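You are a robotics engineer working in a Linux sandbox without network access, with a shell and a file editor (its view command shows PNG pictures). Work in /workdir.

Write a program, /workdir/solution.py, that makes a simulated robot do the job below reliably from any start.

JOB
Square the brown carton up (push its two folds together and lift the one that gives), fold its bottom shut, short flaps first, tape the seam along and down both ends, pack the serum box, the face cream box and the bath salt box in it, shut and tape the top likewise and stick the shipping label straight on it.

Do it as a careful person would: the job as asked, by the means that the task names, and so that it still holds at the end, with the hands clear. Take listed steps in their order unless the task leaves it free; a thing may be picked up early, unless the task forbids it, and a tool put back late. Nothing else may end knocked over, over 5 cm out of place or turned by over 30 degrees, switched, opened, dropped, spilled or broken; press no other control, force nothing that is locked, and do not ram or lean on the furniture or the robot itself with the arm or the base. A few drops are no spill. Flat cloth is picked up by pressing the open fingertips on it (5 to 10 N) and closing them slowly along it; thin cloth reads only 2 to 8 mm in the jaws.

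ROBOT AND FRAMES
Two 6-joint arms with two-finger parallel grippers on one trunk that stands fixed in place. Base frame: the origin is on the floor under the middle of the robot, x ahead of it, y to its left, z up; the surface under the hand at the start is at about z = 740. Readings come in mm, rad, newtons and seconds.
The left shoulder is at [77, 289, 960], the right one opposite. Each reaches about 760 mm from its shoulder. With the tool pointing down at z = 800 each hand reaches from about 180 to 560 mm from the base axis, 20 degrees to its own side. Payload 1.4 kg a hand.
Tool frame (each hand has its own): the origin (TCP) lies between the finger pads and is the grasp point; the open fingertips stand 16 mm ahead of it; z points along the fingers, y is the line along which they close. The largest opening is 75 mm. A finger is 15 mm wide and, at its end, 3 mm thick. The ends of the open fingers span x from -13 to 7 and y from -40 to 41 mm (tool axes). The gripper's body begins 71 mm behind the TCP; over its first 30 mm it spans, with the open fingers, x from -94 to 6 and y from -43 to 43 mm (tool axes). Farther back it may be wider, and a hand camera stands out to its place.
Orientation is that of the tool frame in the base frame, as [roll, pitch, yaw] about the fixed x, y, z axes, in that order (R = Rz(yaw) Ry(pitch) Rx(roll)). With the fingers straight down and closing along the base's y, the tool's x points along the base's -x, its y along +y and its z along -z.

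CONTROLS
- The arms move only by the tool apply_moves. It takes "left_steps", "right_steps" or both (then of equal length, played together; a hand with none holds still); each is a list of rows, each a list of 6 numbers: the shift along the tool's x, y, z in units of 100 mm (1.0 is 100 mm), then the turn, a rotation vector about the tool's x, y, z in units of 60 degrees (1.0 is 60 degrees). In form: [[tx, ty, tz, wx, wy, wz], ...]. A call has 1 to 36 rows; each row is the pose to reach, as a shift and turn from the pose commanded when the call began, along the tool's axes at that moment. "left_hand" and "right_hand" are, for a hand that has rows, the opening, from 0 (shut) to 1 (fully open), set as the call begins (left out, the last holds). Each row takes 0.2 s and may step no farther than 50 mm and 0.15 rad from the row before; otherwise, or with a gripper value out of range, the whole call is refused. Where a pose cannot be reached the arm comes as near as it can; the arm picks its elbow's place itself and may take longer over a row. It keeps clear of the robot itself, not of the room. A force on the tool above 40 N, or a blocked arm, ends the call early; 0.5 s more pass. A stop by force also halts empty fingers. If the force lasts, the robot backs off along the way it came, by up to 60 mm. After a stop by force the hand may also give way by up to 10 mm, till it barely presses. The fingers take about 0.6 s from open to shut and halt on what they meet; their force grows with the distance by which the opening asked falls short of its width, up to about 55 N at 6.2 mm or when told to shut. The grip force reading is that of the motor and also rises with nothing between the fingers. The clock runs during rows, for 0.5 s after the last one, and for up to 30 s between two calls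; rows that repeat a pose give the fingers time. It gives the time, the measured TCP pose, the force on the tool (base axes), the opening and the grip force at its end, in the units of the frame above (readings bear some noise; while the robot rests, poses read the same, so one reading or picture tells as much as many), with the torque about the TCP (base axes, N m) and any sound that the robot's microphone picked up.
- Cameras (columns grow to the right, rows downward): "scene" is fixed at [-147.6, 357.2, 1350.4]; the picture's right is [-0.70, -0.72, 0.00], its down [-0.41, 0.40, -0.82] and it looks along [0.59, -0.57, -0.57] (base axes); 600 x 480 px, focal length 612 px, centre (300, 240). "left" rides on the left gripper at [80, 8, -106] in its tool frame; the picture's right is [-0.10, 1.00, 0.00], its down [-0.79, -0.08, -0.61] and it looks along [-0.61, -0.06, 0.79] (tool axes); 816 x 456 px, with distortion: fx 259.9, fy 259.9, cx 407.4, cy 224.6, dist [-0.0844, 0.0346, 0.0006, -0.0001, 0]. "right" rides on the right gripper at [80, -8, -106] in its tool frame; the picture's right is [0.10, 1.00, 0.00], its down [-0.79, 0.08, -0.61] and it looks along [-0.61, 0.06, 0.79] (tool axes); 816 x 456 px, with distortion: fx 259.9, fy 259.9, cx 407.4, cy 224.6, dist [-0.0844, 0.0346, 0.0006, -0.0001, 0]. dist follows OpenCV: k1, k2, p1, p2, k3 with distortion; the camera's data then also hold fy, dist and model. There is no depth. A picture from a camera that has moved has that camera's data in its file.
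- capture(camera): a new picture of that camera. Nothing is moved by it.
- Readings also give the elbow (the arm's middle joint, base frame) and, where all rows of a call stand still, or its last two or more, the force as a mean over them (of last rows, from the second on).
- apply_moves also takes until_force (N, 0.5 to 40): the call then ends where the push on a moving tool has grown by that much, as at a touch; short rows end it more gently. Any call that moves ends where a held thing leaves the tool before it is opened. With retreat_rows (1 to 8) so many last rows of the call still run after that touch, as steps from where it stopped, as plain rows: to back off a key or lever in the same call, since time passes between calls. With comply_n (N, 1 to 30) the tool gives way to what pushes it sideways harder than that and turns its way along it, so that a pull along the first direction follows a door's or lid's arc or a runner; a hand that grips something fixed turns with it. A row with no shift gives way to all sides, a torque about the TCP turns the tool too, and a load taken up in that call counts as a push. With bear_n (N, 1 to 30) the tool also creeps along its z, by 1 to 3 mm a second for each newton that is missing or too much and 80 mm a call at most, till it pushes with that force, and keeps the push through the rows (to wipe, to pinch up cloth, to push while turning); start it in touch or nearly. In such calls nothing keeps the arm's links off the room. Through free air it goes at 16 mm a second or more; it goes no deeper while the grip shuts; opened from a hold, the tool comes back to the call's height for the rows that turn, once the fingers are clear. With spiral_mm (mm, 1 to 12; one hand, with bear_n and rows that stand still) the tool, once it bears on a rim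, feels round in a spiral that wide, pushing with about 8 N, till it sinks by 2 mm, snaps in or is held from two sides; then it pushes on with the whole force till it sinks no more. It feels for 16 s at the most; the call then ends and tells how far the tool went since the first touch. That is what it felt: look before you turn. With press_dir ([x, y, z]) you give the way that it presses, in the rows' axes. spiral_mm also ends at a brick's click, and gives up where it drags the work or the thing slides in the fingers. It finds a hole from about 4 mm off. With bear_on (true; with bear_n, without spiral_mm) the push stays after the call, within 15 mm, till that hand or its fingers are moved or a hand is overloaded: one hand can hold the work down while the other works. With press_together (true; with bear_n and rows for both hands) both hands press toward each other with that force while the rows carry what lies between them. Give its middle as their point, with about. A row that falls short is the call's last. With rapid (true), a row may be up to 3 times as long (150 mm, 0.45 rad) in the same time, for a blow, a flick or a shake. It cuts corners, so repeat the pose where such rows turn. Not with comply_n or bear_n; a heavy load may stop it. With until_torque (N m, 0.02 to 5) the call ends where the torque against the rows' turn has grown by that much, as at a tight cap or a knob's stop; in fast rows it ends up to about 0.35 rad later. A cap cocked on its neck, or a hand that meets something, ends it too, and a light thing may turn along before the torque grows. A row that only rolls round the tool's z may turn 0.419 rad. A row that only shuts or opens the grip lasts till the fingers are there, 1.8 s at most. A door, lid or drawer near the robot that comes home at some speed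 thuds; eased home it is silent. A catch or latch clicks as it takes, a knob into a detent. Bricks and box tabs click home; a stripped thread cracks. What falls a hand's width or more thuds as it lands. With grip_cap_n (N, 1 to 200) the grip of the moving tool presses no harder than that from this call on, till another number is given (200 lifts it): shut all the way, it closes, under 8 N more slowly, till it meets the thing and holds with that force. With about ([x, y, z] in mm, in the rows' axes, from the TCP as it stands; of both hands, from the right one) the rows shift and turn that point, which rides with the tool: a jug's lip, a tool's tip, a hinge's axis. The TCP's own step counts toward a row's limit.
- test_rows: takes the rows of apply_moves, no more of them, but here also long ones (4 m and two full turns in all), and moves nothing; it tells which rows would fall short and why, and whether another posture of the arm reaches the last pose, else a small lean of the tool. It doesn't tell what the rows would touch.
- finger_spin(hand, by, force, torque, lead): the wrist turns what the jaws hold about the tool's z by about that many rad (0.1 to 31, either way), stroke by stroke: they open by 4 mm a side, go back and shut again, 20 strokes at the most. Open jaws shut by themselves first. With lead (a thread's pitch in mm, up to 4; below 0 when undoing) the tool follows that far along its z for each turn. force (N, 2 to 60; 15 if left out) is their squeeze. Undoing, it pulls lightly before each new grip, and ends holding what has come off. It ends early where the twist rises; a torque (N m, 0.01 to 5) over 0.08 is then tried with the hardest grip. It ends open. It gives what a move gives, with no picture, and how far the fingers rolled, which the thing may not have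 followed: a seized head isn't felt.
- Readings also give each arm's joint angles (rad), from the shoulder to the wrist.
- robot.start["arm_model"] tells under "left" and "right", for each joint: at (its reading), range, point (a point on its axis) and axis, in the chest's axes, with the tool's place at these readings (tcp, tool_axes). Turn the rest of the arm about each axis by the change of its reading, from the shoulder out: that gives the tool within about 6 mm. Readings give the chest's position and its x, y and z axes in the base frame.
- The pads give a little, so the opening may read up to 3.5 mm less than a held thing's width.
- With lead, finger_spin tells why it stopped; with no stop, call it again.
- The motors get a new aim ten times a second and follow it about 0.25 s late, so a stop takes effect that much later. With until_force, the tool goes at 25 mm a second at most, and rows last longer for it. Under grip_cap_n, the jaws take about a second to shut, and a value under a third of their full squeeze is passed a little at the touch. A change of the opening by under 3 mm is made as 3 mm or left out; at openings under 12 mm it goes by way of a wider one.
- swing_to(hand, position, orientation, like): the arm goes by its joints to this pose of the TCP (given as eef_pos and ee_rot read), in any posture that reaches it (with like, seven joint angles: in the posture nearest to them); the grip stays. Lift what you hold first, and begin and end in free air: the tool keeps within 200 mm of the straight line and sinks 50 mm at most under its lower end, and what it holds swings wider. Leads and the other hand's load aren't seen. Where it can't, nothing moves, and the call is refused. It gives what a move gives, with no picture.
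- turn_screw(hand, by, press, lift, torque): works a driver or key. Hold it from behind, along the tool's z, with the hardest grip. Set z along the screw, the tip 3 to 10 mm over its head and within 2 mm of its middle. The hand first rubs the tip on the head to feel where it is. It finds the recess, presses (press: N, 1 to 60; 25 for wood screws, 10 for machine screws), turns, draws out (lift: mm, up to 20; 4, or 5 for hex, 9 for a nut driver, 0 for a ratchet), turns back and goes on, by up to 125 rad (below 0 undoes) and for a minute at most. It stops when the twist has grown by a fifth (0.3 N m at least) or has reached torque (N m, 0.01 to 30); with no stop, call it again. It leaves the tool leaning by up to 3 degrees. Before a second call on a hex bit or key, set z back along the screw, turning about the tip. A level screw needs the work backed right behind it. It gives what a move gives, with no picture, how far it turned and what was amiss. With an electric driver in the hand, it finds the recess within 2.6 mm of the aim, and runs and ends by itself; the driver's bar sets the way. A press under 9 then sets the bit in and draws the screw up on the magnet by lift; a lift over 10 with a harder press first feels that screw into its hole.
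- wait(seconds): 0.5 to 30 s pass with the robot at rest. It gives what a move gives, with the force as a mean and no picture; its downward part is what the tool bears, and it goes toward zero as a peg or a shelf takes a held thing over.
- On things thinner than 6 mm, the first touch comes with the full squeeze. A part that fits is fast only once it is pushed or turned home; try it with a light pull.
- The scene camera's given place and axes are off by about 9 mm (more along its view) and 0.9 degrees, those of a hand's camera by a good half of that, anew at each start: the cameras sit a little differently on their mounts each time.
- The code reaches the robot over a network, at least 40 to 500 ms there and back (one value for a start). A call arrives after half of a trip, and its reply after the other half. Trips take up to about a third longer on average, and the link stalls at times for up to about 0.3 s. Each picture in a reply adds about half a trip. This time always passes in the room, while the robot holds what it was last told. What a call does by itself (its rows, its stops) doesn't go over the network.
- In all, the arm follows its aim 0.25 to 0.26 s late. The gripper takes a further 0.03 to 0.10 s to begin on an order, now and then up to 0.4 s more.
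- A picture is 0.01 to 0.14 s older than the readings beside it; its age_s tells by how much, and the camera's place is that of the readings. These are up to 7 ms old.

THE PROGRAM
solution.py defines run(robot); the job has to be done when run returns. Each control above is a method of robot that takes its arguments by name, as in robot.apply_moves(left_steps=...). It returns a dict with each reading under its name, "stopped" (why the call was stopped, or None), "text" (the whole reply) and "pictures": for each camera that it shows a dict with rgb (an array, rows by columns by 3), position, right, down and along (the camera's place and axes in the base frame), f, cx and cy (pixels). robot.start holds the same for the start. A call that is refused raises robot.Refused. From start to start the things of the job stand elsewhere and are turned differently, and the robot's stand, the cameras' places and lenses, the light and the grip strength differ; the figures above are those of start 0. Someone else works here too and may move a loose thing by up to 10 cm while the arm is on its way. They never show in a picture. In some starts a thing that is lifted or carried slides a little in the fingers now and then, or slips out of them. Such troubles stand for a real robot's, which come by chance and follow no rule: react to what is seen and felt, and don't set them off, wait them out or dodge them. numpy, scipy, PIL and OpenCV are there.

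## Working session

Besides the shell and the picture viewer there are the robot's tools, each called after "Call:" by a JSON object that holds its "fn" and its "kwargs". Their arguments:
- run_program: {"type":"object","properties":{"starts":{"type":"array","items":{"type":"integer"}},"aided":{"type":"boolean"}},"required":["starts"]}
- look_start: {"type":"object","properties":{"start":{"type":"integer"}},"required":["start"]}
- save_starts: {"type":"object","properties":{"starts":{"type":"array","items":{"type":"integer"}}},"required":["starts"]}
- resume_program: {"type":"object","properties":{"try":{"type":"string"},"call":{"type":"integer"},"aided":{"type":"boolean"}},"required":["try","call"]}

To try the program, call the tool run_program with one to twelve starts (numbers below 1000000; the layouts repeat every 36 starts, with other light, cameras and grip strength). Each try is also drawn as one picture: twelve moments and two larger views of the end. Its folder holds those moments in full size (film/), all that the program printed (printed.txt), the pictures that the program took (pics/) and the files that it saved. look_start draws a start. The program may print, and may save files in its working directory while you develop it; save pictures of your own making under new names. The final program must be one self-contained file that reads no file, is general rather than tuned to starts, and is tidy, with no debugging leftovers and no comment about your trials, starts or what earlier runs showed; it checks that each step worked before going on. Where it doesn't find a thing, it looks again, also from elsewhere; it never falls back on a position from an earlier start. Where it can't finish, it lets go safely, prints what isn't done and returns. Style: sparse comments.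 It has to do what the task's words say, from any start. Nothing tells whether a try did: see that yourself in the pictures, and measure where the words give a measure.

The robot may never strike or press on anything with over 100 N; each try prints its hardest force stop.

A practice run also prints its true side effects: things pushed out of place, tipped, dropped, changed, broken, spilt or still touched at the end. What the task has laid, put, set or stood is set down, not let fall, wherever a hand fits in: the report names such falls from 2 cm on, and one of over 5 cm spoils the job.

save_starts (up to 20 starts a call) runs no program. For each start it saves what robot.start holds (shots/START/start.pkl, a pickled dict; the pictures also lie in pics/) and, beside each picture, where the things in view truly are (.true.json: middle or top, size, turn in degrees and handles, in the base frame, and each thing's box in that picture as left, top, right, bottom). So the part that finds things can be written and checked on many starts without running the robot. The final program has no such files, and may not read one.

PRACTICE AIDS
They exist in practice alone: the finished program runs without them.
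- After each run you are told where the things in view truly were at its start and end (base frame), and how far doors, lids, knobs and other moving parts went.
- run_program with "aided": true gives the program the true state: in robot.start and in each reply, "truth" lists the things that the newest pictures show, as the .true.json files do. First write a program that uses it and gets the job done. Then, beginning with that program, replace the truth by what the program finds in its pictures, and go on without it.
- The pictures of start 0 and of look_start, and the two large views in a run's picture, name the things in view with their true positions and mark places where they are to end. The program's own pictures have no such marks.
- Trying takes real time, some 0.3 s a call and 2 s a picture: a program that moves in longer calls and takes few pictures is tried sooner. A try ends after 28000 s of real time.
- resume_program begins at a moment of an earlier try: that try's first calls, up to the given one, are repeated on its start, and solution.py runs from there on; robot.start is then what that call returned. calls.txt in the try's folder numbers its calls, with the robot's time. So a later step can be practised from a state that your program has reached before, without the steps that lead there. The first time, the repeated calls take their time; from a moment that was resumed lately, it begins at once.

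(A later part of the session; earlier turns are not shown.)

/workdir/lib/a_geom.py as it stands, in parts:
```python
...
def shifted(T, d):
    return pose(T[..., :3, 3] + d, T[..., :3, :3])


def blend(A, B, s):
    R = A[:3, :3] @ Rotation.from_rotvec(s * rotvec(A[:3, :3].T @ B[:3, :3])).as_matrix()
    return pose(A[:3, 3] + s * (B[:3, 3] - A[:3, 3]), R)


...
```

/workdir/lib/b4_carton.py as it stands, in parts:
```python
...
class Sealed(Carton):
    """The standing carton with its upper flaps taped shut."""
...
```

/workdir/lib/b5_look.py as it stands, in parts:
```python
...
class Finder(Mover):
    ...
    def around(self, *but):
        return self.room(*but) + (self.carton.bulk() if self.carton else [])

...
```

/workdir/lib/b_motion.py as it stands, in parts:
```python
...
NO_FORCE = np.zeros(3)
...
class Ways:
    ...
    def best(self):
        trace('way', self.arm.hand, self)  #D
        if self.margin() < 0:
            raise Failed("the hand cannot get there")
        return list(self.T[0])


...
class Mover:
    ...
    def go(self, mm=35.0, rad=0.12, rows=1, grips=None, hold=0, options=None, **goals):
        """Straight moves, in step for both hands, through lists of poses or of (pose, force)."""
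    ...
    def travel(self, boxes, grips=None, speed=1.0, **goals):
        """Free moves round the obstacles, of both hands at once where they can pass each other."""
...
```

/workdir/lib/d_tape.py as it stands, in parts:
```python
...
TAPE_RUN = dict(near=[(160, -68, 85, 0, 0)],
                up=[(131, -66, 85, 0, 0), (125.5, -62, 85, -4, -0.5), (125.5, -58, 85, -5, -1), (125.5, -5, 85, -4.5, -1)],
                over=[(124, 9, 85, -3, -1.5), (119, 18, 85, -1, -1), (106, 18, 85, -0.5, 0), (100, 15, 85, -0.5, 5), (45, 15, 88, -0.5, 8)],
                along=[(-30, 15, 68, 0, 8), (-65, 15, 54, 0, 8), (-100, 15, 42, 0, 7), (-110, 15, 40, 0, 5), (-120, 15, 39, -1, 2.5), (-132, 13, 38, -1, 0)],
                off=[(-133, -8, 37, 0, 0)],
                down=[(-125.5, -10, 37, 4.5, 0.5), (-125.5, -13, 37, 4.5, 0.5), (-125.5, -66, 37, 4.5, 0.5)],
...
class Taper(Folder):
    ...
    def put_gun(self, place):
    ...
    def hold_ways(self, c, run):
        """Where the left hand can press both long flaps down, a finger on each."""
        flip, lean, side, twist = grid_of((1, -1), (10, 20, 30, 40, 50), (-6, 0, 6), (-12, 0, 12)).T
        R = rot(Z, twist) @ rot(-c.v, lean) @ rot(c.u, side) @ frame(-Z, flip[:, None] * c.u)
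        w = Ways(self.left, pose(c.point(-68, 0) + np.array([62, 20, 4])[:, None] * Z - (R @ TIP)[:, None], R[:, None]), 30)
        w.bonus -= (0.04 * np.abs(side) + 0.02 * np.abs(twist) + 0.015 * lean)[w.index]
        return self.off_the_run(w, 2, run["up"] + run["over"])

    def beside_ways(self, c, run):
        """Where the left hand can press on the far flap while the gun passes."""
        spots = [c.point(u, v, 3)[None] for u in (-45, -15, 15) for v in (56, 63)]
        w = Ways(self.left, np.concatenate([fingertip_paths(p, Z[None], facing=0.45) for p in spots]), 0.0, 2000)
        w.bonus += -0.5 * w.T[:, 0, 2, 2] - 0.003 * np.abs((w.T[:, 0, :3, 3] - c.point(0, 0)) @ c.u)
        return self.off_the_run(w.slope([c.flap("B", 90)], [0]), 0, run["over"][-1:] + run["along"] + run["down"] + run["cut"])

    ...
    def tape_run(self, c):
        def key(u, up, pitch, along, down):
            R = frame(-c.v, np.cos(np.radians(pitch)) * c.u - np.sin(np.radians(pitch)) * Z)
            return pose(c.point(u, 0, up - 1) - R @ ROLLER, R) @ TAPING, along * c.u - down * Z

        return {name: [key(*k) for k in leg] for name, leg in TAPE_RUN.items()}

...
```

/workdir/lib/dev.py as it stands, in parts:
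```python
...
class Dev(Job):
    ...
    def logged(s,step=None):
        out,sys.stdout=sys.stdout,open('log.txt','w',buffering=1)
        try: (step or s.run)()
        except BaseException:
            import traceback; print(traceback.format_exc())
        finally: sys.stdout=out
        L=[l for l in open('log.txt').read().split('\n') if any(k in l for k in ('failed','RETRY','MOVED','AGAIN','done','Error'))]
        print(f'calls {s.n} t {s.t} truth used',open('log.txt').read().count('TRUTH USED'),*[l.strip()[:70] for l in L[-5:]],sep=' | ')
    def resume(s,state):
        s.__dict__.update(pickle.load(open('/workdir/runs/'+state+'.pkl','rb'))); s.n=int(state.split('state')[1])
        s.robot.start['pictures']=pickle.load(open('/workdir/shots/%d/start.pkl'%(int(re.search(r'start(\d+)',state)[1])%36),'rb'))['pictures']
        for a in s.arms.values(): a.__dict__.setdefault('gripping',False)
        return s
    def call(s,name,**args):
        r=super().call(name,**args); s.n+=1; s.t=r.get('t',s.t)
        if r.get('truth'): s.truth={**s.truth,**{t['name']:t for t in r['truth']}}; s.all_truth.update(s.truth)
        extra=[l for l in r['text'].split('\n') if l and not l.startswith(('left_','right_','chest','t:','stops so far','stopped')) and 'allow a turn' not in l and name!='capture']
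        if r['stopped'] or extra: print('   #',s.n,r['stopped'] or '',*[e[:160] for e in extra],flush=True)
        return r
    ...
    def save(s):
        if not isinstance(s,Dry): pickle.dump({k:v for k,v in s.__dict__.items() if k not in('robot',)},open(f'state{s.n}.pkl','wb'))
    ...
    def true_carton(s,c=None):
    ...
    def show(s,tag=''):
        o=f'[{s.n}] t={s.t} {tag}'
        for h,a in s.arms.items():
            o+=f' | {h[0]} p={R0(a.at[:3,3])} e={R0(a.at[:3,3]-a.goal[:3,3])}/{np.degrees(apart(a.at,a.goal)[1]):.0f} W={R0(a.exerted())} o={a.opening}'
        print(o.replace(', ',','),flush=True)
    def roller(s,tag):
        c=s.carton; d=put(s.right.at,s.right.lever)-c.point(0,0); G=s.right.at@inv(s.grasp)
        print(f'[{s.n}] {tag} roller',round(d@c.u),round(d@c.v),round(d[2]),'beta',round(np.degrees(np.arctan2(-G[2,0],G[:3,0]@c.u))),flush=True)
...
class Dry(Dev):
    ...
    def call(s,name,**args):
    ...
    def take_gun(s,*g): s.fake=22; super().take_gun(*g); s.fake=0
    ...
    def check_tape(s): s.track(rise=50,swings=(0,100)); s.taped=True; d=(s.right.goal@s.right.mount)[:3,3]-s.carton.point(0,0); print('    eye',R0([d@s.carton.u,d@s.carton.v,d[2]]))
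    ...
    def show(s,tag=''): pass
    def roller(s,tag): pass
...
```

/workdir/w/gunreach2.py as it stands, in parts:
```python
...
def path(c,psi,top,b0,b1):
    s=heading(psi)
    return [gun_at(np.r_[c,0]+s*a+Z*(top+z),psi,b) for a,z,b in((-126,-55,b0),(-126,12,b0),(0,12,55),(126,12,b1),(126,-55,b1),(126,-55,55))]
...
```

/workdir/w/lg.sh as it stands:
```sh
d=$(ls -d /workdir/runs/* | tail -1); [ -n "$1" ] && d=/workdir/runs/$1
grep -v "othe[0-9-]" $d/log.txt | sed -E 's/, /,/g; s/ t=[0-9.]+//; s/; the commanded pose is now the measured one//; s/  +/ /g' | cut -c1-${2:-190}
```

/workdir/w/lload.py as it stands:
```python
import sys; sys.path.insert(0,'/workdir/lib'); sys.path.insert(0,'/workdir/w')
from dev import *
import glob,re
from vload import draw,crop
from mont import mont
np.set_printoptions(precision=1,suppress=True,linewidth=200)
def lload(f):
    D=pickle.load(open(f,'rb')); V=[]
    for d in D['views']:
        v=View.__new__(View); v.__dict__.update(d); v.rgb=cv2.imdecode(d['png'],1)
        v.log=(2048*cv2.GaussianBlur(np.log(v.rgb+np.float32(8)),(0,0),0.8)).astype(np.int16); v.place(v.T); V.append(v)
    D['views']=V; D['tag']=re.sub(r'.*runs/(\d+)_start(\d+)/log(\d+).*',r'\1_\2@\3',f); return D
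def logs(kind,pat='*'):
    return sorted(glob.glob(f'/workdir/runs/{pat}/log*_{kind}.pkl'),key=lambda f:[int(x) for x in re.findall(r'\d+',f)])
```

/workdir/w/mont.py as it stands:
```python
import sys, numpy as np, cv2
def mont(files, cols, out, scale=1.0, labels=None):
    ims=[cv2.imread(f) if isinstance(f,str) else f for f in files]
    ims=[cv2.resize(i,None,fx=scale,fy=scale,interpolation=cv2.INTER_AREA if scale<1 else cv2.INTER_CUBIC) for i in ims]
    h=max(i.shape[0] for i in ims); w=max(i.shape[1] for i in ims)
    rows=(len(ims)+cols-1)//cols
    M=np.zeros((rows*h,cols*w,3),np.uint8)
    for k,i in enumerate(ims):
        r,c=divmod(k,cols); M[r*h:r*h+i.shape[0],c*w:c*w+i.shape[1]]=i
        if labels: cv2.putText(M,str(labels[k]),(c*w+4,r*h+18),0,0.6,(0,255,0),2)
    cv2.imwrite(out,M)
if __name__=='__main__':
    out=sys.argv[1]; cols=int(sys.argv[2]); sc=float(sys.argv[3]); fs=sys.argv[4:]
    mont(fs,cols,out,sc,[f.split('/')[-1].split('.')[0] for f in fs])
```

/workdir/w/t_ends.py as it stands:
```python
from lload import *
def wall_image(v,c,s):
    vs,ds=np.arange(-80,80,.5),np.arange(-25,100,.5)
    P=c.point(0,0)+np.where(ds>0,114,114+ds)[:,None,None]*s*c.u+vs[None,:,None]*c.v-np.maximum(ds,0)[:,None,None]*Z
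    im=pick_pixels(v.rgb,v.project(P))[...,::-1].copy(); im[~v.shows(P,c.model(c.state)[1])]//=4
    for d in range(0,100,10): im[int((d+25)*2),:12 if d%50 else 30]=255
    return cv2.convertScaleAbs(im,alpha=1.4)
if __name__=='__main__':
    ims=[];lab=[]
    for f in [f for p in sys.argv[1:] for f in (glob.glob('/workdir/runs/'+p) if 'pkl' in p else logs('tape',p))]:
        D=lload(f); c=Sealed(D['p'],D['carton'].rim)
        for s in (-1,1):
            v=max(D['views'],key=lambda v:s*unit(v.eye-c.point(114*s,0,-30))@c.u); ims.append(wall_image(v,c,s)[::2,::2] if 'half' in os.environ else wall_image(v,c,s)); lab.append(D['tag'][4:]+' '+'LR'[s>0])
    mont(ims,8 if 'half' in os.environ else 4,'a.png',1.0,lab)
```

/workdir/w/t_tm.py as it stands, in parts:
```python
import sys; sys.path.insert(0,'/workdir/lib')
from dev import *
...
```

Call:
{"fn": "resume_program", "kwargs": {"try": "080_start32", "call": 175, "aided": true}}

```text
start 32: the program ran to its end; ended at 459 s after 32 calls; force stops 0; side effects: tape gun is still touched; carton back bottom is still touched; picture: runs/083_start32/film.png
truly, at the start (base frame, mm): serum box middle [446.0, 137.0, 759.0], turned -79.0 degrees; brown carton inside top [510.0, -87.0, 818.0], turned -108.0 degrees; face cream box middle [520.0, 235.0, 760.0], turned -90.0 degrees; bath salt box middle [552.0, 143.0, 756.0], turned -25.0 degrees; shipping label middle [649.0, 160.0, 815.0], turned -90.0 degrees; brown carton back bottom flap middle [422.0, -216.0, 751.0], turned to 0.0 degrees (shut 90.0, open 0.0); brown carton front bottom flap middle [468.0, -73.0, 742.0], turned to 0.0 degrees (shut 90.0, open 0.0); brown carton left bottom flap middle [482.0, -41.0, 748.0], turned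 to 0.0 degrees (shut 90.0, open 0.0); brown carton right bottom flap middle [415.0, -251.0, 744.0], turned to -0.0 degrees (shut 90.0, open 0.0); brown carton back wall middle [506.0, -243.0, 751.0], turned to 178.0 degrees (shut 90.0, open 0.0); brown carton left wall middle [563.0, -67.0, 748.0], turned to 2.0 degrees (shut 90.0, open 0.0); brown carton right wall middle [496.0, -277.0, 744.0], turned to 2.0 degrees (shut 90.0, open 0.0); brown carton back top flap middle [591.0, -270.0, 751.0], turned to 0.0 degrees (shut 90.0, open 0.0); label feeder middle [675.0, 160.0, 777.0], turned -90.0 degrees; brown carton front top flap middle [637.0, -127.0, 742.0], turned to 0.0 degrees (shut 90.0, open 0.0); brown carton left top flap middle [644.0, -93.0, 748.0], turned to 0.0 degrees (shut 90.0, open 0.0)
truly, at the end (base frame, mm): brown carton middle [414.0, -254.0, 872.0], turned -52.0 degrees; serum box middle [384.0, 112.0, 759.0], turned 32.0 degrees; brown carton inside top [475.0, -207.0, 913.0], turned -52.0 degrees; face cream box middle [520.0, 235.0, 760.0], turned -90.0 degrees; bath salt box middle [502.0, 342.0, 756.0], turned -28.0 degrees; shipping label middle [649.0, 160.0, 815.0], turned -90.0 degrees; brown carton back bottom flap middle [507.0, -184.0, 918.0], turned to 90.5 degrees (shut 90.0, open 0.0); brown carton left bottom flap middle [431.0, -149.0, 914.0], turned to 93.0 degrees (shut 90.0, open 0.0); red tape gun middle [343.0, -33.0, 1088.0], turned -49.0 degrees; brown carton back wall middle [536.0, -161.0, 866.0], turned to 90.5 degrees (shut 90.0, open 0.0); brown carton left wall middle [406.0, -119.0, 869.0], turned to 89.5 degrees (shut 90.0, open 0.0); brown carton front bottom flap middle [445.0, -230.0, 921.0], turned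 to 90.5 degrees (shut 90.0, open 0.0); brown carton right bottom flap middle [521.0, -265.0, 914.0], turned to 92.6 degrees (shut 90.0, open 0.0); brown carton left top flap middle [405.0, -122.0, 784.0], turned to 1.3 degrees (shut 90.0, open 0.0); brown carton right wall middle [543.0, -296.0, 869.0], turned to 89.5 degrees (shut 90.0, open 0.0); brown carton front top flap middle [412.0, -256.0, 783.0], turned to 1.5 degrees (shut 90.0, open 0.0)
truly, parts that move: brown carton back bottom flap turns from 90 (shut) to 0 (open) degrees: 0 at the start, 0 to 90.5 on the way, 90.5 at the end; brown carton front bottom flap turns from 90 (shut) to 0 (open) degrees: 0 at the start, 0 to 90.5 on the way, 90.5 at the end; brown carton left bottom flap turns from 90 (shut) to 0 (open) degrees: 0 at the start, 0 to 93.3 on the way, 93 at the end; brown carton right bottom flap turns from 90 (shut) to 0 (open) degrees: -0 at the start, -0 to 93.1 on the way, 92.6 at the end; brown carton back wall turns from 90 (shut) to 0 (open) degrees: 178 at the start, 90.5 to 178 on the way, 90.5 at the end; brown carton left wall turns from 90 (shut) to 0 (open) degrees: 2 at the start, 2 to 89.5 on the way, 89.5 at the end; brown carton right wall turns from 90 (shut) to 0 (open) degrees: 2 at the start, 2 to 89.5 on the way, 89.5 at the end; brown carton back top flap turns from 90 (shut) to 0 (open) degrees: 0 at the start, 0 to 1.3 on the way, 1.3 at the end
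calls 207 t 458.6 truth used | 0
```

```bash
cd /workdir; bash w/lg.sh; ls runs/083_start32/pics | tail; cd w; python - <<'EOF'
import cv2,glob,numpy as np
F=sorted(glob.glob('/workdir/runs/083_start32/pics/*scene.png'))[-6:]
ims=[cv2.resize(cv2.imread(f)[120:330,190:430],None,fx=2,fy=2,interpolation=cv2.INTER_CUBIC) for f in F]
while len(ims)<6: ims.append(ims[0]*0)
cv2.imwrite('a.png',np.vstack([np.hstack(ims[:3]),np.hstack(ims[3:6])])); print(F)
EOF
```

```text
[177] spot gun 50 [407,-620,29] err [4,-4,0] [0.7,47.0,0.43]
[179] gun gripped | l p=[296,379,981] e=[-4,-1,1]/0 W=[1,0,-1] o=0.0 | r p=[373,-661,767] e=[5,1,5]/1 W=[1,0,-1] o=21.8
 way left l:reac2.3,trun7.6,arm7.4,gun3.7,room7.1
 way left l:reac0.7,trun8.0,slop1.3,arm0.6,gun0.9,room5.4
 # 185 heard: rip,rip
[185] up roller 104 12 12 beta 86
 # 186 heard: rip
[186] over roller 44 -5 10 beta 88
 # 190 heard: rip,rip,rip,rip,rip
 # 191 the left forearm leant on something,up to 4 N
[191] along roller -125 -12 8 beta 38
 # 192 the left forearm leant on something,up to 5 N
[192] off roller -130 -3 -6 beta 37
 # 194 heard: rip
[194] d1 roller -111 -10 -38 beta 33
[196] d2 roller -111 -9 -64 beta 33
[198] d3 roller -111 -10 -81 beta 34
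[200] cut roller -111 -10 -83 beta 38
[202] cut roller -110 -10 -83 beta 44
[204] cut roller -107 -6 -75 beta 47
 # 206 heard: snap
[206] cut roller -175 4 29 beta 60
237_scene.json
237_scene.png
239_scene.json
239_scene.png
241_scene.json
241_scene.png
243_scene.json
243_scene.png
245_scene.json
245_scene.png
['/workdir/runs/083_start32/pics/235_scene.png', '/workdir/runs/083_start32/pics/237_scene.png', '/workdir/runs/083_start32/pics/239_scene.png', '/workdir/runs/083_start32/pics/241_scene.png', '/workdir/runs/083_start32/pics/243_scene.png', '/workdir/runs/083_start32/pics/245_scene.png']
```

View /workdir/w/a.png

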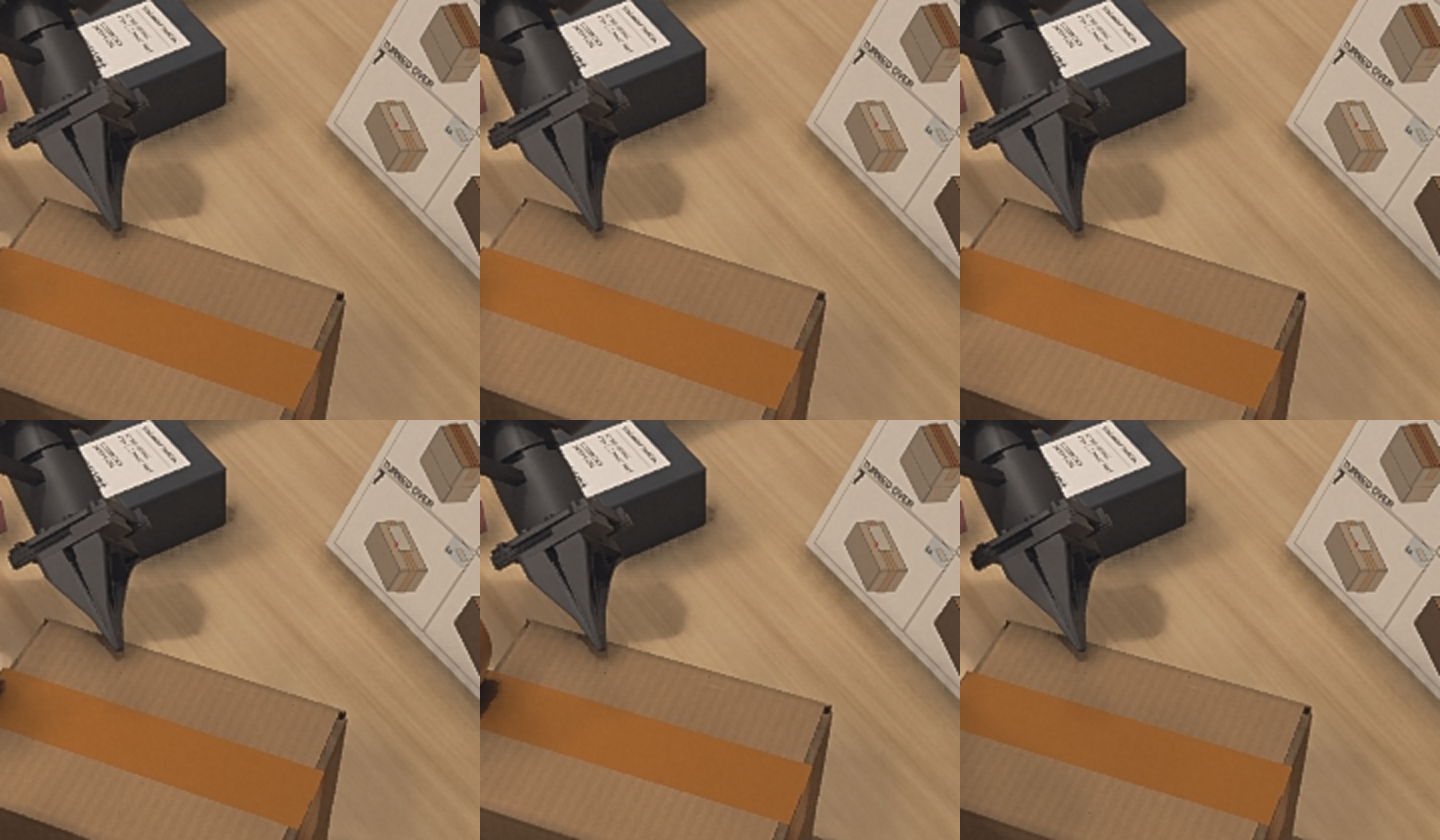

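```bash
cd /workdir/w; python - <<'EOF'
import cv2,glob,numpy as np
F=sorted(glob.glob('/workdir/runs/083_start32/pics/*scene.png'))[-7:]
F=F[:3]+F[4:]
ims=[cv2.resize(cv2.imread(f)[200:400,60:300],None,fx=2,fy=2,interpolation=cv2.INTER_CUBIC) for f in F]
cv2.imwrite('a.png',np.vstack([np.hstack(ims[:3]),np.hstack(ims[3:6])])); print(F)
EOF
```

```text
['/workdir/runs/083_start32/pics/233_scene.png', '/workdir/runs/083_start32/pics/235_scene.png', '/workdir/runs/083_start32/pics/237_scene.png', '/workdir/runs/083_start32/pics/241_scene.png', '/workdir/runs/083_start32/pics/243_scene.png', '/workdir/runs/083_start32/pics/245_scene.png']
```

View /workdir/w/a.png

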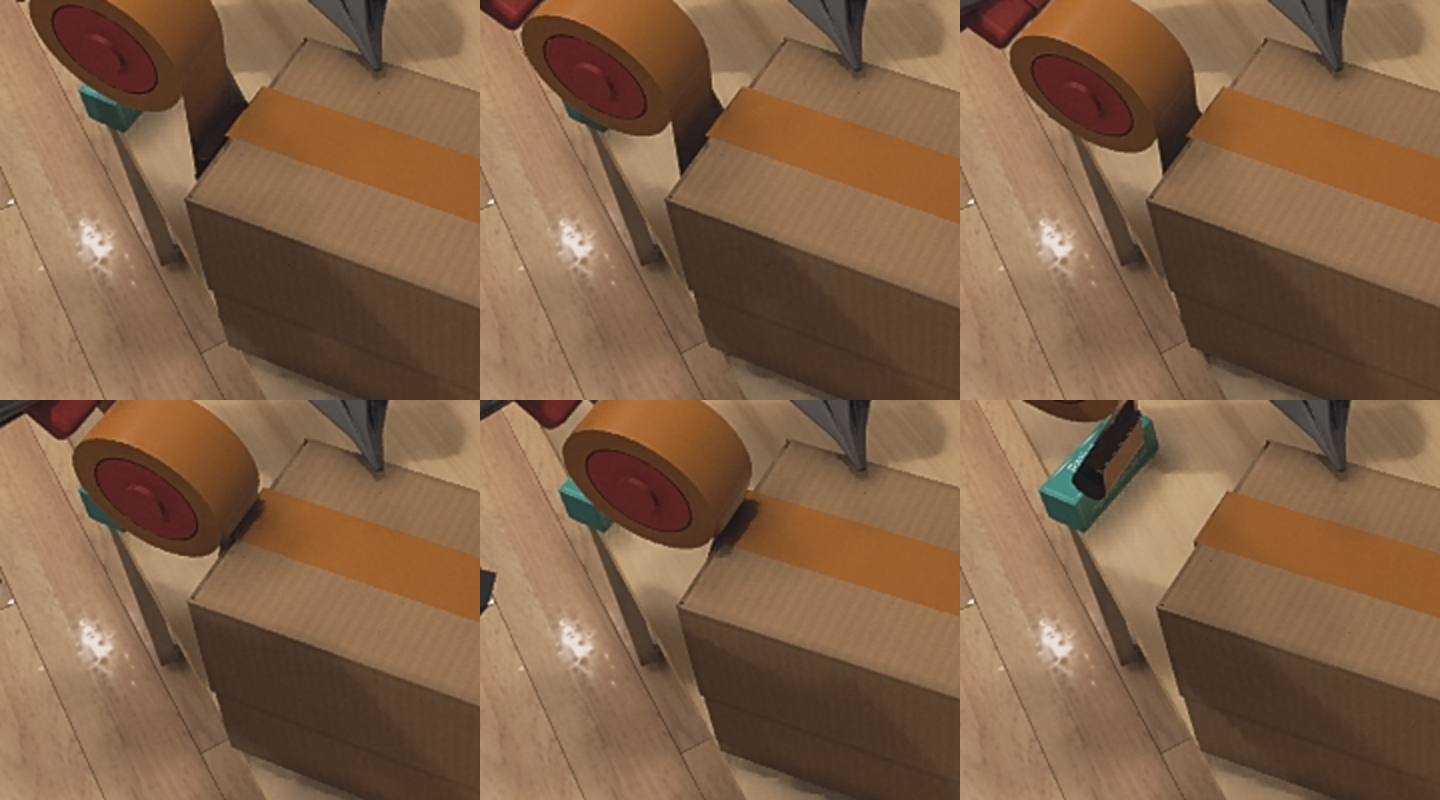

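```bash
cd /workdir; tail -5 runs/083_start32/calls.txt | cut -c1-150; ls runs/083_start32 | tr '\n' ' '; cat > solution.py <<'EOF'
import sys; sys.path.insert(0,'/workdir/lib')
from dev import *
class E(Dev):
    def exp(s):
        s.go(left=shifted(s.left.goal,35*Z))
        s.put_gun(s.gun_place)
        s.check_tape()
def run(robot):
    j=E(robot).resume('083_start32/state206')
    j.logged(j.exp)
EOF
```

```text
203 455.0 s capture
204 455.8 s apply_moves
205 455.8 s capture
206 458.6 s apply_moves
207 458.7 s capture
calls.txt film film.png log.txt log177_spot.pkl pics printed.txt solution.py state177.pkl state185.pkl state186.pkl state191.pkl state192.pkl state194.pkl state196.pkl state198.pkl state200.pkl state202.pkl state204.pkl state206.pkl 
```

Call:
{"fn": "resume_program", "kwargs": {"try": "083_start32", "call": 206}}

```text
start 32: the program ran to its end; ended at 474 s after 9 calls; force stops 0; side effects: none; picture: runs/084_start32/film.png
truly, at the start (base frame, mm): serum box middle [446.0, 137.0, 759.0], turned -79.0 degrees; brown carton inside top [510.0, -87.0, 818.0], turned -108.0 degrees; face cream box middle [520.0, 235.0, 760.0], turned -90.0 degrees; bath salt box middle [552.0, 143.0, 756.0], turned -25.0 degrees; shipping label middle [649.0, 160.0, 815.0], turned -90.0 degrees; brown carton back bottom flap middle [422.0, -216.0, 751.0], turned to 0.0 degrees (shut 90.0, open 0.0); brown carton front bottom flap middle [468.0, -73.0, 742.0], turned to 0.0 degrees (shut 90.0, open 0.0); brown carton left bottom flap middle [482.0, -41.0, 748.0], turned to 0.0 degrees (shut 90.0, open 0.0); brown carton right bottom flap middle [415.0, -251.0, 744.0], turned to -0.0 degrees (shut 90.0, open 0.0); brown carton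 back wall middle [506.0, -243.0, 751.0], turned to 178.0 degrees (shut 90.0, open 0.0); brown carton left wall middle [563.0, -67.0, 748.0], turned to 2.0 degrees (shut 90.0, open 0.0); brown carton right wall middle [496.0, -277.0, 744.0], turned to 2.0 degrees (shut 90.0, open 0.0); brown carton back top flap middle [591.0, -270.0, 751.0], turned to 0.0 degrees (shut 90.0, open 0.0); label feeder middle [675.0, 160.0, 777.0], turned -90.0 degrees; brown carton front top flap middle [637.0, -127.0, 742.0], turned to 0.0 degrees (shut 90.0, open 0.0); brown carton left top flap middle [644.0, -93.0, 748.0], turned to 0.0 degrees (shut 90.0, open 0.0)
truly, at the end (base frame, mm): brown carton middle [416.0, -259.0, 866.0], turned -48.0 degrees; serum box middle [384.0, 112.0, 759.0], turned 32.0 degrees; brown carton inside top [473.0, -207.0, 911.0], turned -48.0 degrees; face cream box middle [520.0, 235.0, 760.0], turned -90.0 degrees; bath salt box middle [502.0, 342.0, 756.0], turned -28.0 degrees; shipping label middle [649.0, 160.0, 815.0], turned -90.0 degrees; brown carton right wall middle [549.0, -291.0, 866.0], turned to 89.5 degrees (shut 90.0, open 0.0); brown carton right bottom flap middle [523.0, -262.0, 911.0], turned to 92.9 degrees (shut 90.0, open 0.0); brown carton front bottom flap middle [445.0, -233.0, 917.0], turned to 90.5 degrees (shut 90.0, open 0.0); brown carton right top flap middle [548.0, -291.0, 782.0], turned to -0.0 degrees (shut 90.0, open 0.0); brown carton back bottom flap middle [503.0, -182.0, 917.0], turned to 90.4 degrees (shut 90.0, open 0.0); brown carton front top flap middle [417.0, -258.0, 778.0], turned to 1.2 degrees (shut 90.0, open 0.0); brown carton left bottom flap middle [424.0, -153.0, 911.0], turned to 93.6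 degrees (shut 90.0, open 0.0); red tape gun middle [435.0, -612.0, 769.0], turned 29.0 degrees; brown carton back wall middle [531.0, -157.0, 866.0], turned to 90.5 degrees (shut 90.0, open 0.0); brown carton left wall middle [399.0, -125.0, 866.0], turned to 89.5 degrees (shut 90.0, open 0.0)
truly, parts that move: brown carton back bottom flap turns from 90 (shut) to 0 (open) degrees: 0 at the start, 0 to 90.4 on the way, 90.4 at the end; brown carton front bottom flap turns from 90 (shut) to 0 (open) degrees: 0 at the start, 0 to 90.6 on the way, 90.5 at the end; brown carton left bottom flap turns from 90 (shut) to 0 (open) degrees: 0 at the start, 0 to 94 on the way, 93.6 at the end; brown carton right bottom flap turns from 90 (shut) to 0 (open) degrees: -0 at the start, -0 to 93.3 on the way, 92.9 at the end; brown carton back wall turns from 90 (shut) to 0 (open) degrees: 178 at the start, 90.5 to 178 on the way, 90.5 at the end; brown carton left wall turns from 90 (shut) to 0 (open) degrees: 2 at the start, 2 to 89.5 on the way, 89.5 at the end; brown carton right wall turns from 90 (shut) to 0 (open) degrees: 2 at the start, 2 to 89.5 on the way, 89.5 at the end; brown carton back top flap turns from 90 (shut) to 0 (open) degrees: 0 at the start, 0 to 2 on the way, 1 at the end
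calls 215 t 474.2 truth used | 0
```

```bash
cd /workdir; bash w/lg.sh; cd w; python t_ends.py '084_start32/log*_tape.pkl'
```

```text
[215] track Sealed [423,-255,-50,0,90,90,90,90] err None 0.47 142 2
[215] TAPE [0.0,nan,nan]
```

View /workdir/w/a.png

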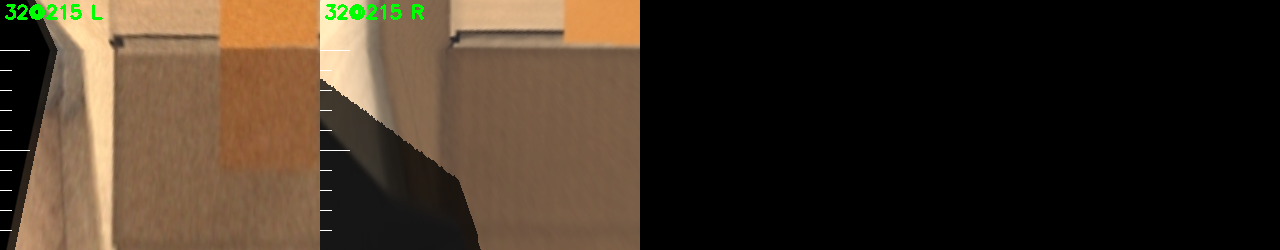

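```bash
cd /workdir/w; cat lload.py t_show2.py; python - <<'EOF'
from lload import *
D=lload('/workdir/runs/084_start32/log215_tape.pkl')
cv2.imwrite('a.png',np.vstack([cv2.convertScaleAbs(v.rgb[...,::-1],alpha=1.3) for v in D['views']]))
EOF
```

```text
import sys; sys.path.insert(0,'/workdir/lib'); sys.path.insert(0,'/workdir/w')
from dev import *
import glob,re
from vload import draw,crop
from mont import mont
np.set_printoptions(precision=1,suppress=True,linewidth=200)
def lload(f):
    D=pickle.load(open(f,'rb')); V=[]
    for d in D['views']:
        v=View.__new__(View); v.__dict__.update(d); v.rgb=cv2.imdecode(d['png'],1)
        v.log=(2048*cv2.GaussianBlur(np.log(v.rgb+np.float32(8)),(0,0),0.8)).astype(np.int16); v.place(v.T); V.append(v)
    D['views']=V; D['tag']=re.sub(r'.*runs/(\d+)_start(\d+)/log(\d+).*',r'\1_\2@\3',f); return D
def logs(kind,pat='*'):
    return sorted(glob.glob(f'/workdir/runs/{pat}/log*_{kind}.pkl'),key=lambda f:[int(x) for x in re.findall(r'\d+',f)])
from lload import *
ims=[];lab=[]
for tag in sys.argv[1:]:
    r,s,n=re.findall(r'\d+',tag); D=lload(glob.glob(f'/workdir/runs/{r}_start{s}/log{n}_*.pkl')[0]); c=D['carton']
    b,share,count=max([follow(D['views'],g,110,25,D['things']) for g in [c]+c.variants()],key=lambda f:f[1]); print(tag,R0(b.state),share,R0(c.state))
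    for v in D['views'][:2]:
        im=v.rgb[...,::-1].copy(); im[v.free==0]//=2
        if 'raw' not in os.environ: im=draw(v,*b.model(b.state),im=im,col=(0,0,255))
        ims.append(im[:330,100:716]); lab.append(tag)
mont(ims,2,'a.png',1.0,lab)
```

View /workdir/w/a.png

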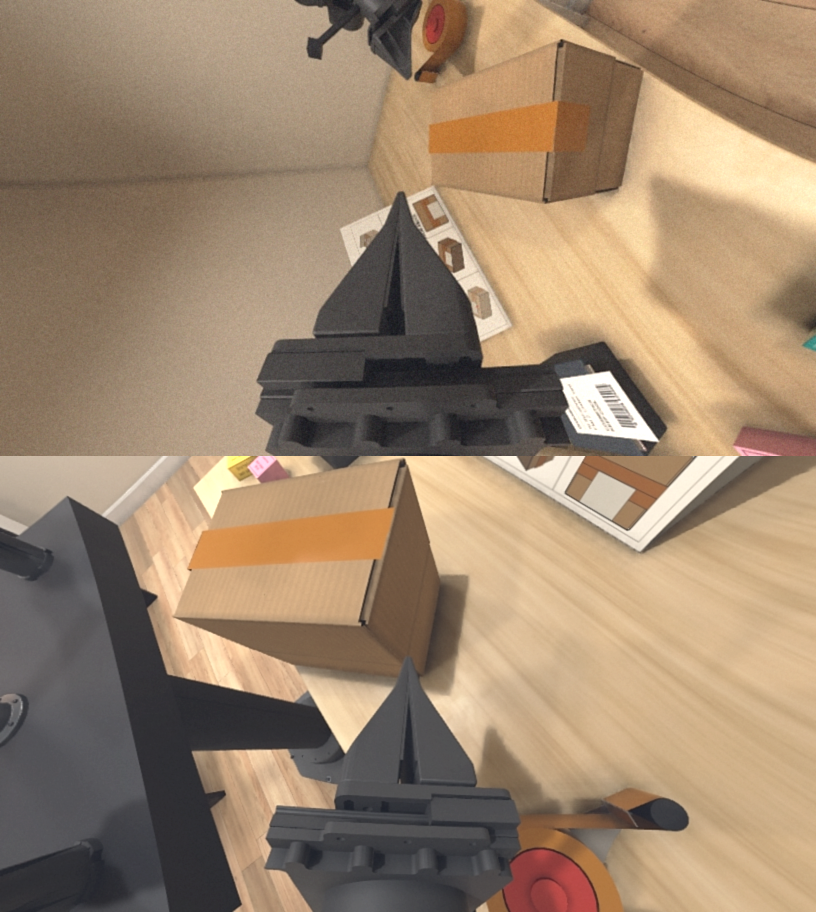

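```bash
cd /workdir; cat > solution.py <<'EOF'
import sys; sys.path.insert(0,'/workdir/lib')
from dev import *
import d_tape
class E(Dev):
    def snap(s,tag):
        s.roller(tag); s.show(); s.save(); s.call('capture',camera='right'); s.call('capture',camera='scene')
    def exp(s):
        s.take_gun()
        c=s.carton; run=s.tape_run(c); print(c.state, s.true_carton())
        (above, halfway, down), (press,) = s.hold_ways(c, run).best(), s.beside_ways(c, run).best()
        s.travel(s.around(), dict(left=75), left=above)
        s.go(mm=10, left=[(blend(above, halfway, 0.5), NO_FORCE), (halfway, -7 * Z)])
        s.go(rows=3, grips=dict(left=26), left=(down, -13 * Z))
        s.carton = Sealed(c.state, c.rim)
        s.travel(s.around(), right=run["near"][0][0]); s.snap('near')
        TAPE_RUN.update(up=[(131, -66, 85, 0, 0), (125.5, -62, 85, -4, -0.5), (125.5, -58, 85, -5, -1), (125.5, -35, 85, -5, -1), (125.5, -18, 85, -4.5, -1), (125.5, -5, 85, -4.5, -1)])
        run=s.tape_run(c)
        for k in run['up']+run['over'][:1]+run['over'][-1:]:
            s.go(mm=10,right=k); s.snap('up')
def run(robot):
    j=E(robot).resume('080_start32/state175')
    j.logged(j.exp)
EOF
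```

```text
(no output)
```

Call:
{"fn": "resume_program", "kwargs": {"try": "080_start32", "call": 175}}

```text
start 32: the program ran to its end; ended at 436 s after 35 calls; force stops 0; side effects: carton back bottom is still touched; carton front bottom is still touched; tape gun is still touched; picture: runs/085_start32/film.png
truly, at the start (base frame, mm): serum box middle [446.0, 137.0, 759.0], turned -79.0 degrees; brown carton inside top [510.0, -87.0, 818.0], turned -108.0 degrees; face cream box middle [520.0, 235.0, 760.0], turned -90.0 degrees; bath salt box middle [552.0, 143.0, 756.0], turned -25.0 degrees; shipping label middle [649.0, 160.0, 815.0], turned -90.0 degrees; brown carton back bottom flap middle [422.0, -216.0, 751.0], turned to 0.0 degrees (shut 90.0, open 0.0); brown carton front bottom flap middle [468.0, -73.0, 742.0], turned to 0.0 degrees (shut 90.0, open 0.0); brown carton left bottom flap middle [482.0, -41.0, 748.0], turned to 0.0 degrees (shut 90.0, open 0.0); brown carton right bottom flap middle [415.0, -251.0, 744.0], turned to -0.0 degrees (shut 90.0, open 0.0); brown carton back wall middle [506.0, -243.0, 751.0], turned to 178.0 degrees (shut 90.0, open 0.0); brown carton left wall middle [563.0, -67.0, 748.0], turned to 2.0 degrees (shut 90.0, open 0.0); brown carton right wall middle [496.0, -277.0, 744.0], turned to 2.0 degrees (shut 90.0, open 0.0); brown carton back top flap middle [591.0, -270.0, 751.0], turned to 0.0 degrees (shut 90.0, open 0.0); label feeder middle [675.0, 160.0, 777.0], turned -90.0 degrees; brown carton front top flap middle [637.0, -127.0, 742.0], turned to 0.0 degrees (shut 90.0, open 0.0); brown carton left top flap middle [644.0, -93.0, 748.0], turned to 0.0 degrees (shut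 90.0, open 0.0)
truly, at the end (base frame, mm): brown carton middle [400.0, -250.0, 866.0], turned -55.0 degrees; serum box middle [384.0, 112.0, 759.0], turned 32.0 degrees; brown carton inside top [463.0, -206.0, 911.0], turned -55.0 degrees; face cream box middle [520.0, 235.0, 760.0], turned -90.0 degrees; bath salt box middle [502.0, 342.0, 756.0], turned -28.0 degrees; shipping label middle [649.0, 160.0, 815.0], turned -90.0 degrees; brown carton left bottom flap middle [422.0, -146.0, 911.0], turned to 92.9 degrees (shut 90.0, open 0.0); brown carton left wall middle [400.0, -115.0, 866.0], turned to 89.3 degrees (shut 90.0, open 0.0); red tape gun middle [504.0, -279.0, 1074.0], turned -63.0 degrees; brown carton front bottom flap middle [432.0, -228.0, 917.0], turned to 90.5 degrees (shut 90.0, open 0.0); brown carton back bottom flap middle [496.0, -185.0, 917.0], turned to 90.4 degrees (shut 90.0, open 0.0); brown carton back wall middle [527.0, -164.0, 866.0], turned to 90.7 degrees (shut 90.0, open 0.0); brown carton right bottom flap middle [506.0, -267.0, 912.0], turned to 92.0 degrees (shut 90.0, open 0.0); brown carton left top flap middle [401.0, -115.0, 782.0], turned to 1.3 degrees (shut 90.0, open 0.0); brown carton front top flap middle [401.0, -249.0, 778.0], turned to 0.8 degrees (shut 90.0, open 0.0); brown carton right wall middle [528.0, -299.0, 866.0], turned to 89.3 degrees (shut 90.0, open 0.0)
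truly, parts that move: brown carton back bottom flap turns from 90 (shut) to 0 (open) degrees: 0 at the start, 0 to 90.4 on the way, 90.4 at the end; brown carton front bottom flap turns from 90 (shut) to 0 (open) degrees: 0 at the start, 0 to 90.5 on the way, 90.5 at the end; brown carton left bottom flap turns from 90 (shut) to 0 (open) degrees: 0 at the start, 0 to 92.9 on the way, 92.9 at the end; brown carton right bottom flap turns from 90 (shut) to 0 (open) degrees: -0 at the start, -0 to 92 on the way, 92 at the end; brown carton back wall turns from 90 (shut) to 0 (open) degrees: 178 at the start, 90.5 to 178 on the way, 90.7 at the end; brown carton left wall turns from 90 (shut) to 0 (open) degrees: 2 at the start, 2 to 89.5 on the way, 89.3 at the end; brown carton right wall turns from 90 (shut) to 0 (open) degrees: 2 at the start, 2 to 89.5 on the way, 89.3 at the end; brown carton back top flap turns from 90 (shut) to 0 (open) degrees: 0 at the start, 0 to 1.3 on the way, 1.3 at the end
calls 210 t 435.4 truth used | 0
```

```bash
cd /workdir; bash w/lg.sh; cd w; python - <<'EOF'
import cv2,glob,numpy as np
F=sorted(glob.glob('/workdir/runs/085_start32/pics/*scene.png'))[-9:]
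ims=[cv2.resize(cv2.imread(f)[120:400,240:480],None,fx=1.4,fy=1.4,interpolation=cv2.INTER_CUBIC) for f in F[:4]+F[5:]]
cv2.imwrite('a.png',np.vstack([np.hstack(ims[:4]),np.hstack(ims[4:8])]))
F=sorted(glob.glob('/workdir/runs/085_start32/pics/*right.png'))[-9:]
ims=[cv2.imread(f)[:280,200:600] for f in F]
cv2.imwrite('b.png',np.vstack([np.hstack(ims[i:i+3]) for i in (0,3,6)]))
EOF
```

```text
[177] spot gun 50 [408,-620,29] err None [0.64,42.0,0.44]
[179] gun gripped | l p=[297,380,981] e=[-3,0,1]/0 W=[0,0,-1] o=0.0 | r p=[374,-662,768] e=[5,-1,6]/1 W=[1,0,-1] o=21.8
[ 454.5 -215.3 -57.3 -0.2 92.9 91.6 46.4 42.7] None
 way left l:reac2.3,trun7.6,arm7.4,gun3.7,room7.1
 way left l:reac0.7,trun8.0,slop1.3,arm0.6,gun0.9,room5.4
[184] near roller 164 7 -60 beta 84
[184] | l p=[412,-149,935] e=[-1,1,1]/1 W=[0,-1,-13] o=25.7 | r p=[559,-357,1056] e=[4,3,9]/2 W=[0,0,0] o=21.8
[187] up roller 137 5 -58 beta 83
[187] | l p=[412,-149,935] e=[-1,1,1]/1 W=[0,-1,-13] o=25.7 | r p=[543,-334,1058] e=[3,1,10]/2 W=[1,1,-1] o=21.8
[190] up roller 124 4 -54 beta 85
[190] | l p=[412,-149,935] e=[-1,1,1]/1 W=[0,-1,-13] o=25.7 | r p=[537,-327,1062] e=[0,3,9]/1 W=[-1,4,-1] o=21.8
 # 193 heard: rip
[193] up roller 123 4 -49 beta 84
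[193] | l p=[412,-149,935] e=[-1,1,1]/1 W=[0,-1,-13] o=25.7 | r p=[537,-326,1067] e=[0,5,10]/2 W=[-1,5,-1] o=21.8
 # 196 heard: rip
[196] up roller 124 5 -26 beta 84
[196] | l p=[412,-149,935] e=[-1,1,1]/1 W=[0,-1,-13] o=25.7 | r p=[537,-326,1090] e=[0,5,10]/2 W=[-1,5,-1] o=21.8
 # 199 heard: rip
[199] up roller 124 6 -8 beta 84
[199] | l p=[412,-149,935] e=[-1,1,1]/1 W=[0,-1,-13] o=25.7 | r p=[536,-324,1108] e=[0,7,11]/2 W=[-2,4,-1] o=21.8
 # 202 heard: rip
[202] up roller 88 9 12 beta 88
[202] | l p=[412,-149,935] e=[-1,1,1]/1 W=[0,-1,-13] o=25.7 | r p=[528,-305,1127] e=[-9,25,17]/5 W=[0,3,-3] o=21.8
[205] up roller 81 5 19 beta 90
[205] | l p=[412,-149,935] e=[-1,1,1]/1 W=[0,-1,-13] o=25.7 | r p=[525,-304,1133] e=[-11,26,9]/6 W=[1,1,-1] o=21.8
 # 208 heard: rip
[208] up roller 41 -8 10 beta 88
[208] | l p=[412,-149,935] e=[-1,1,1]/1 W=[0,-1,-13] o=25.7 | r p=[495,-270,1124] e=[-5,2,-4]/1 W=[1,2,-9] o=21.8
```

View /workdir/w/a.png

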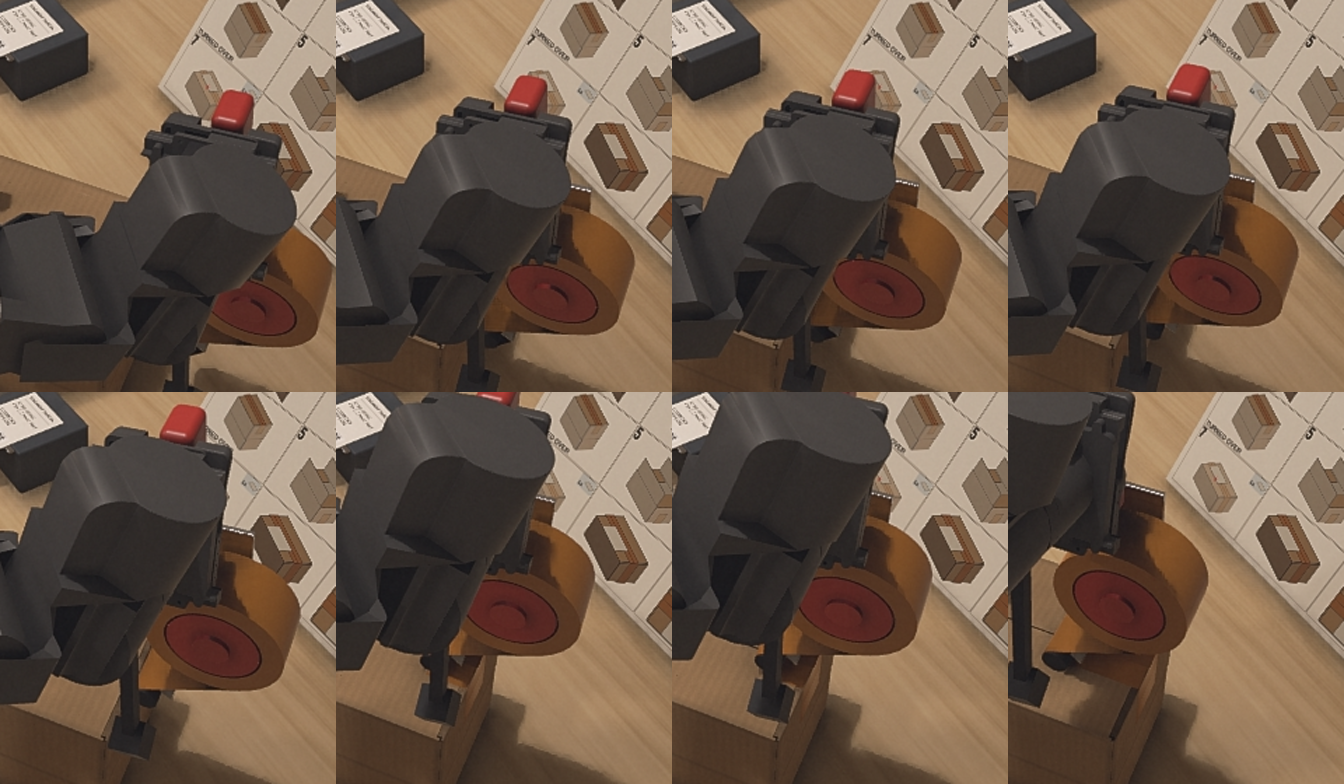

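View /workdir/w/b.png

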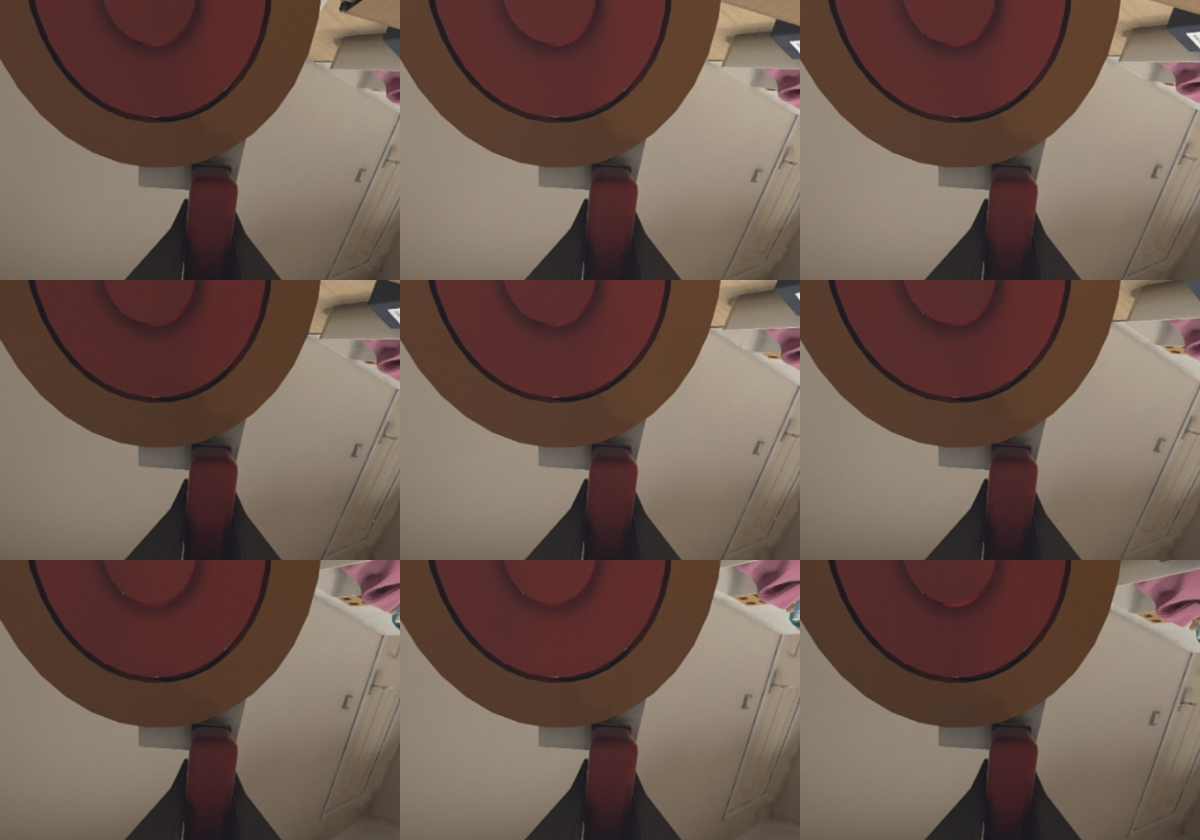

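```bash
cd /workdir/w; python - <<'EOF'
import cv2,glob,numpy as np
F=sorted(glob.glob('/workdir/runs/085_start32/pics/*scene.png'))[-6:]
G=sorted(glob.glob('/workdir/runs/083_start32/pics/*scene.png'))[-1:]
ims=[cv2.convertScaleAbs(cv2.resize(cv2.imread(f)[270:400,290:400],None,fx=3.6,fy=3.6,interpolation=cv2.INTER_CUBIC),alpha=1.6) for f in F[1:]+G]
cv2.imwrite('a.png',np.vstack([np.hstack(ims[:3]),np.hstack(ims[3:6])]))
EOF
```

```text
(no output)
```

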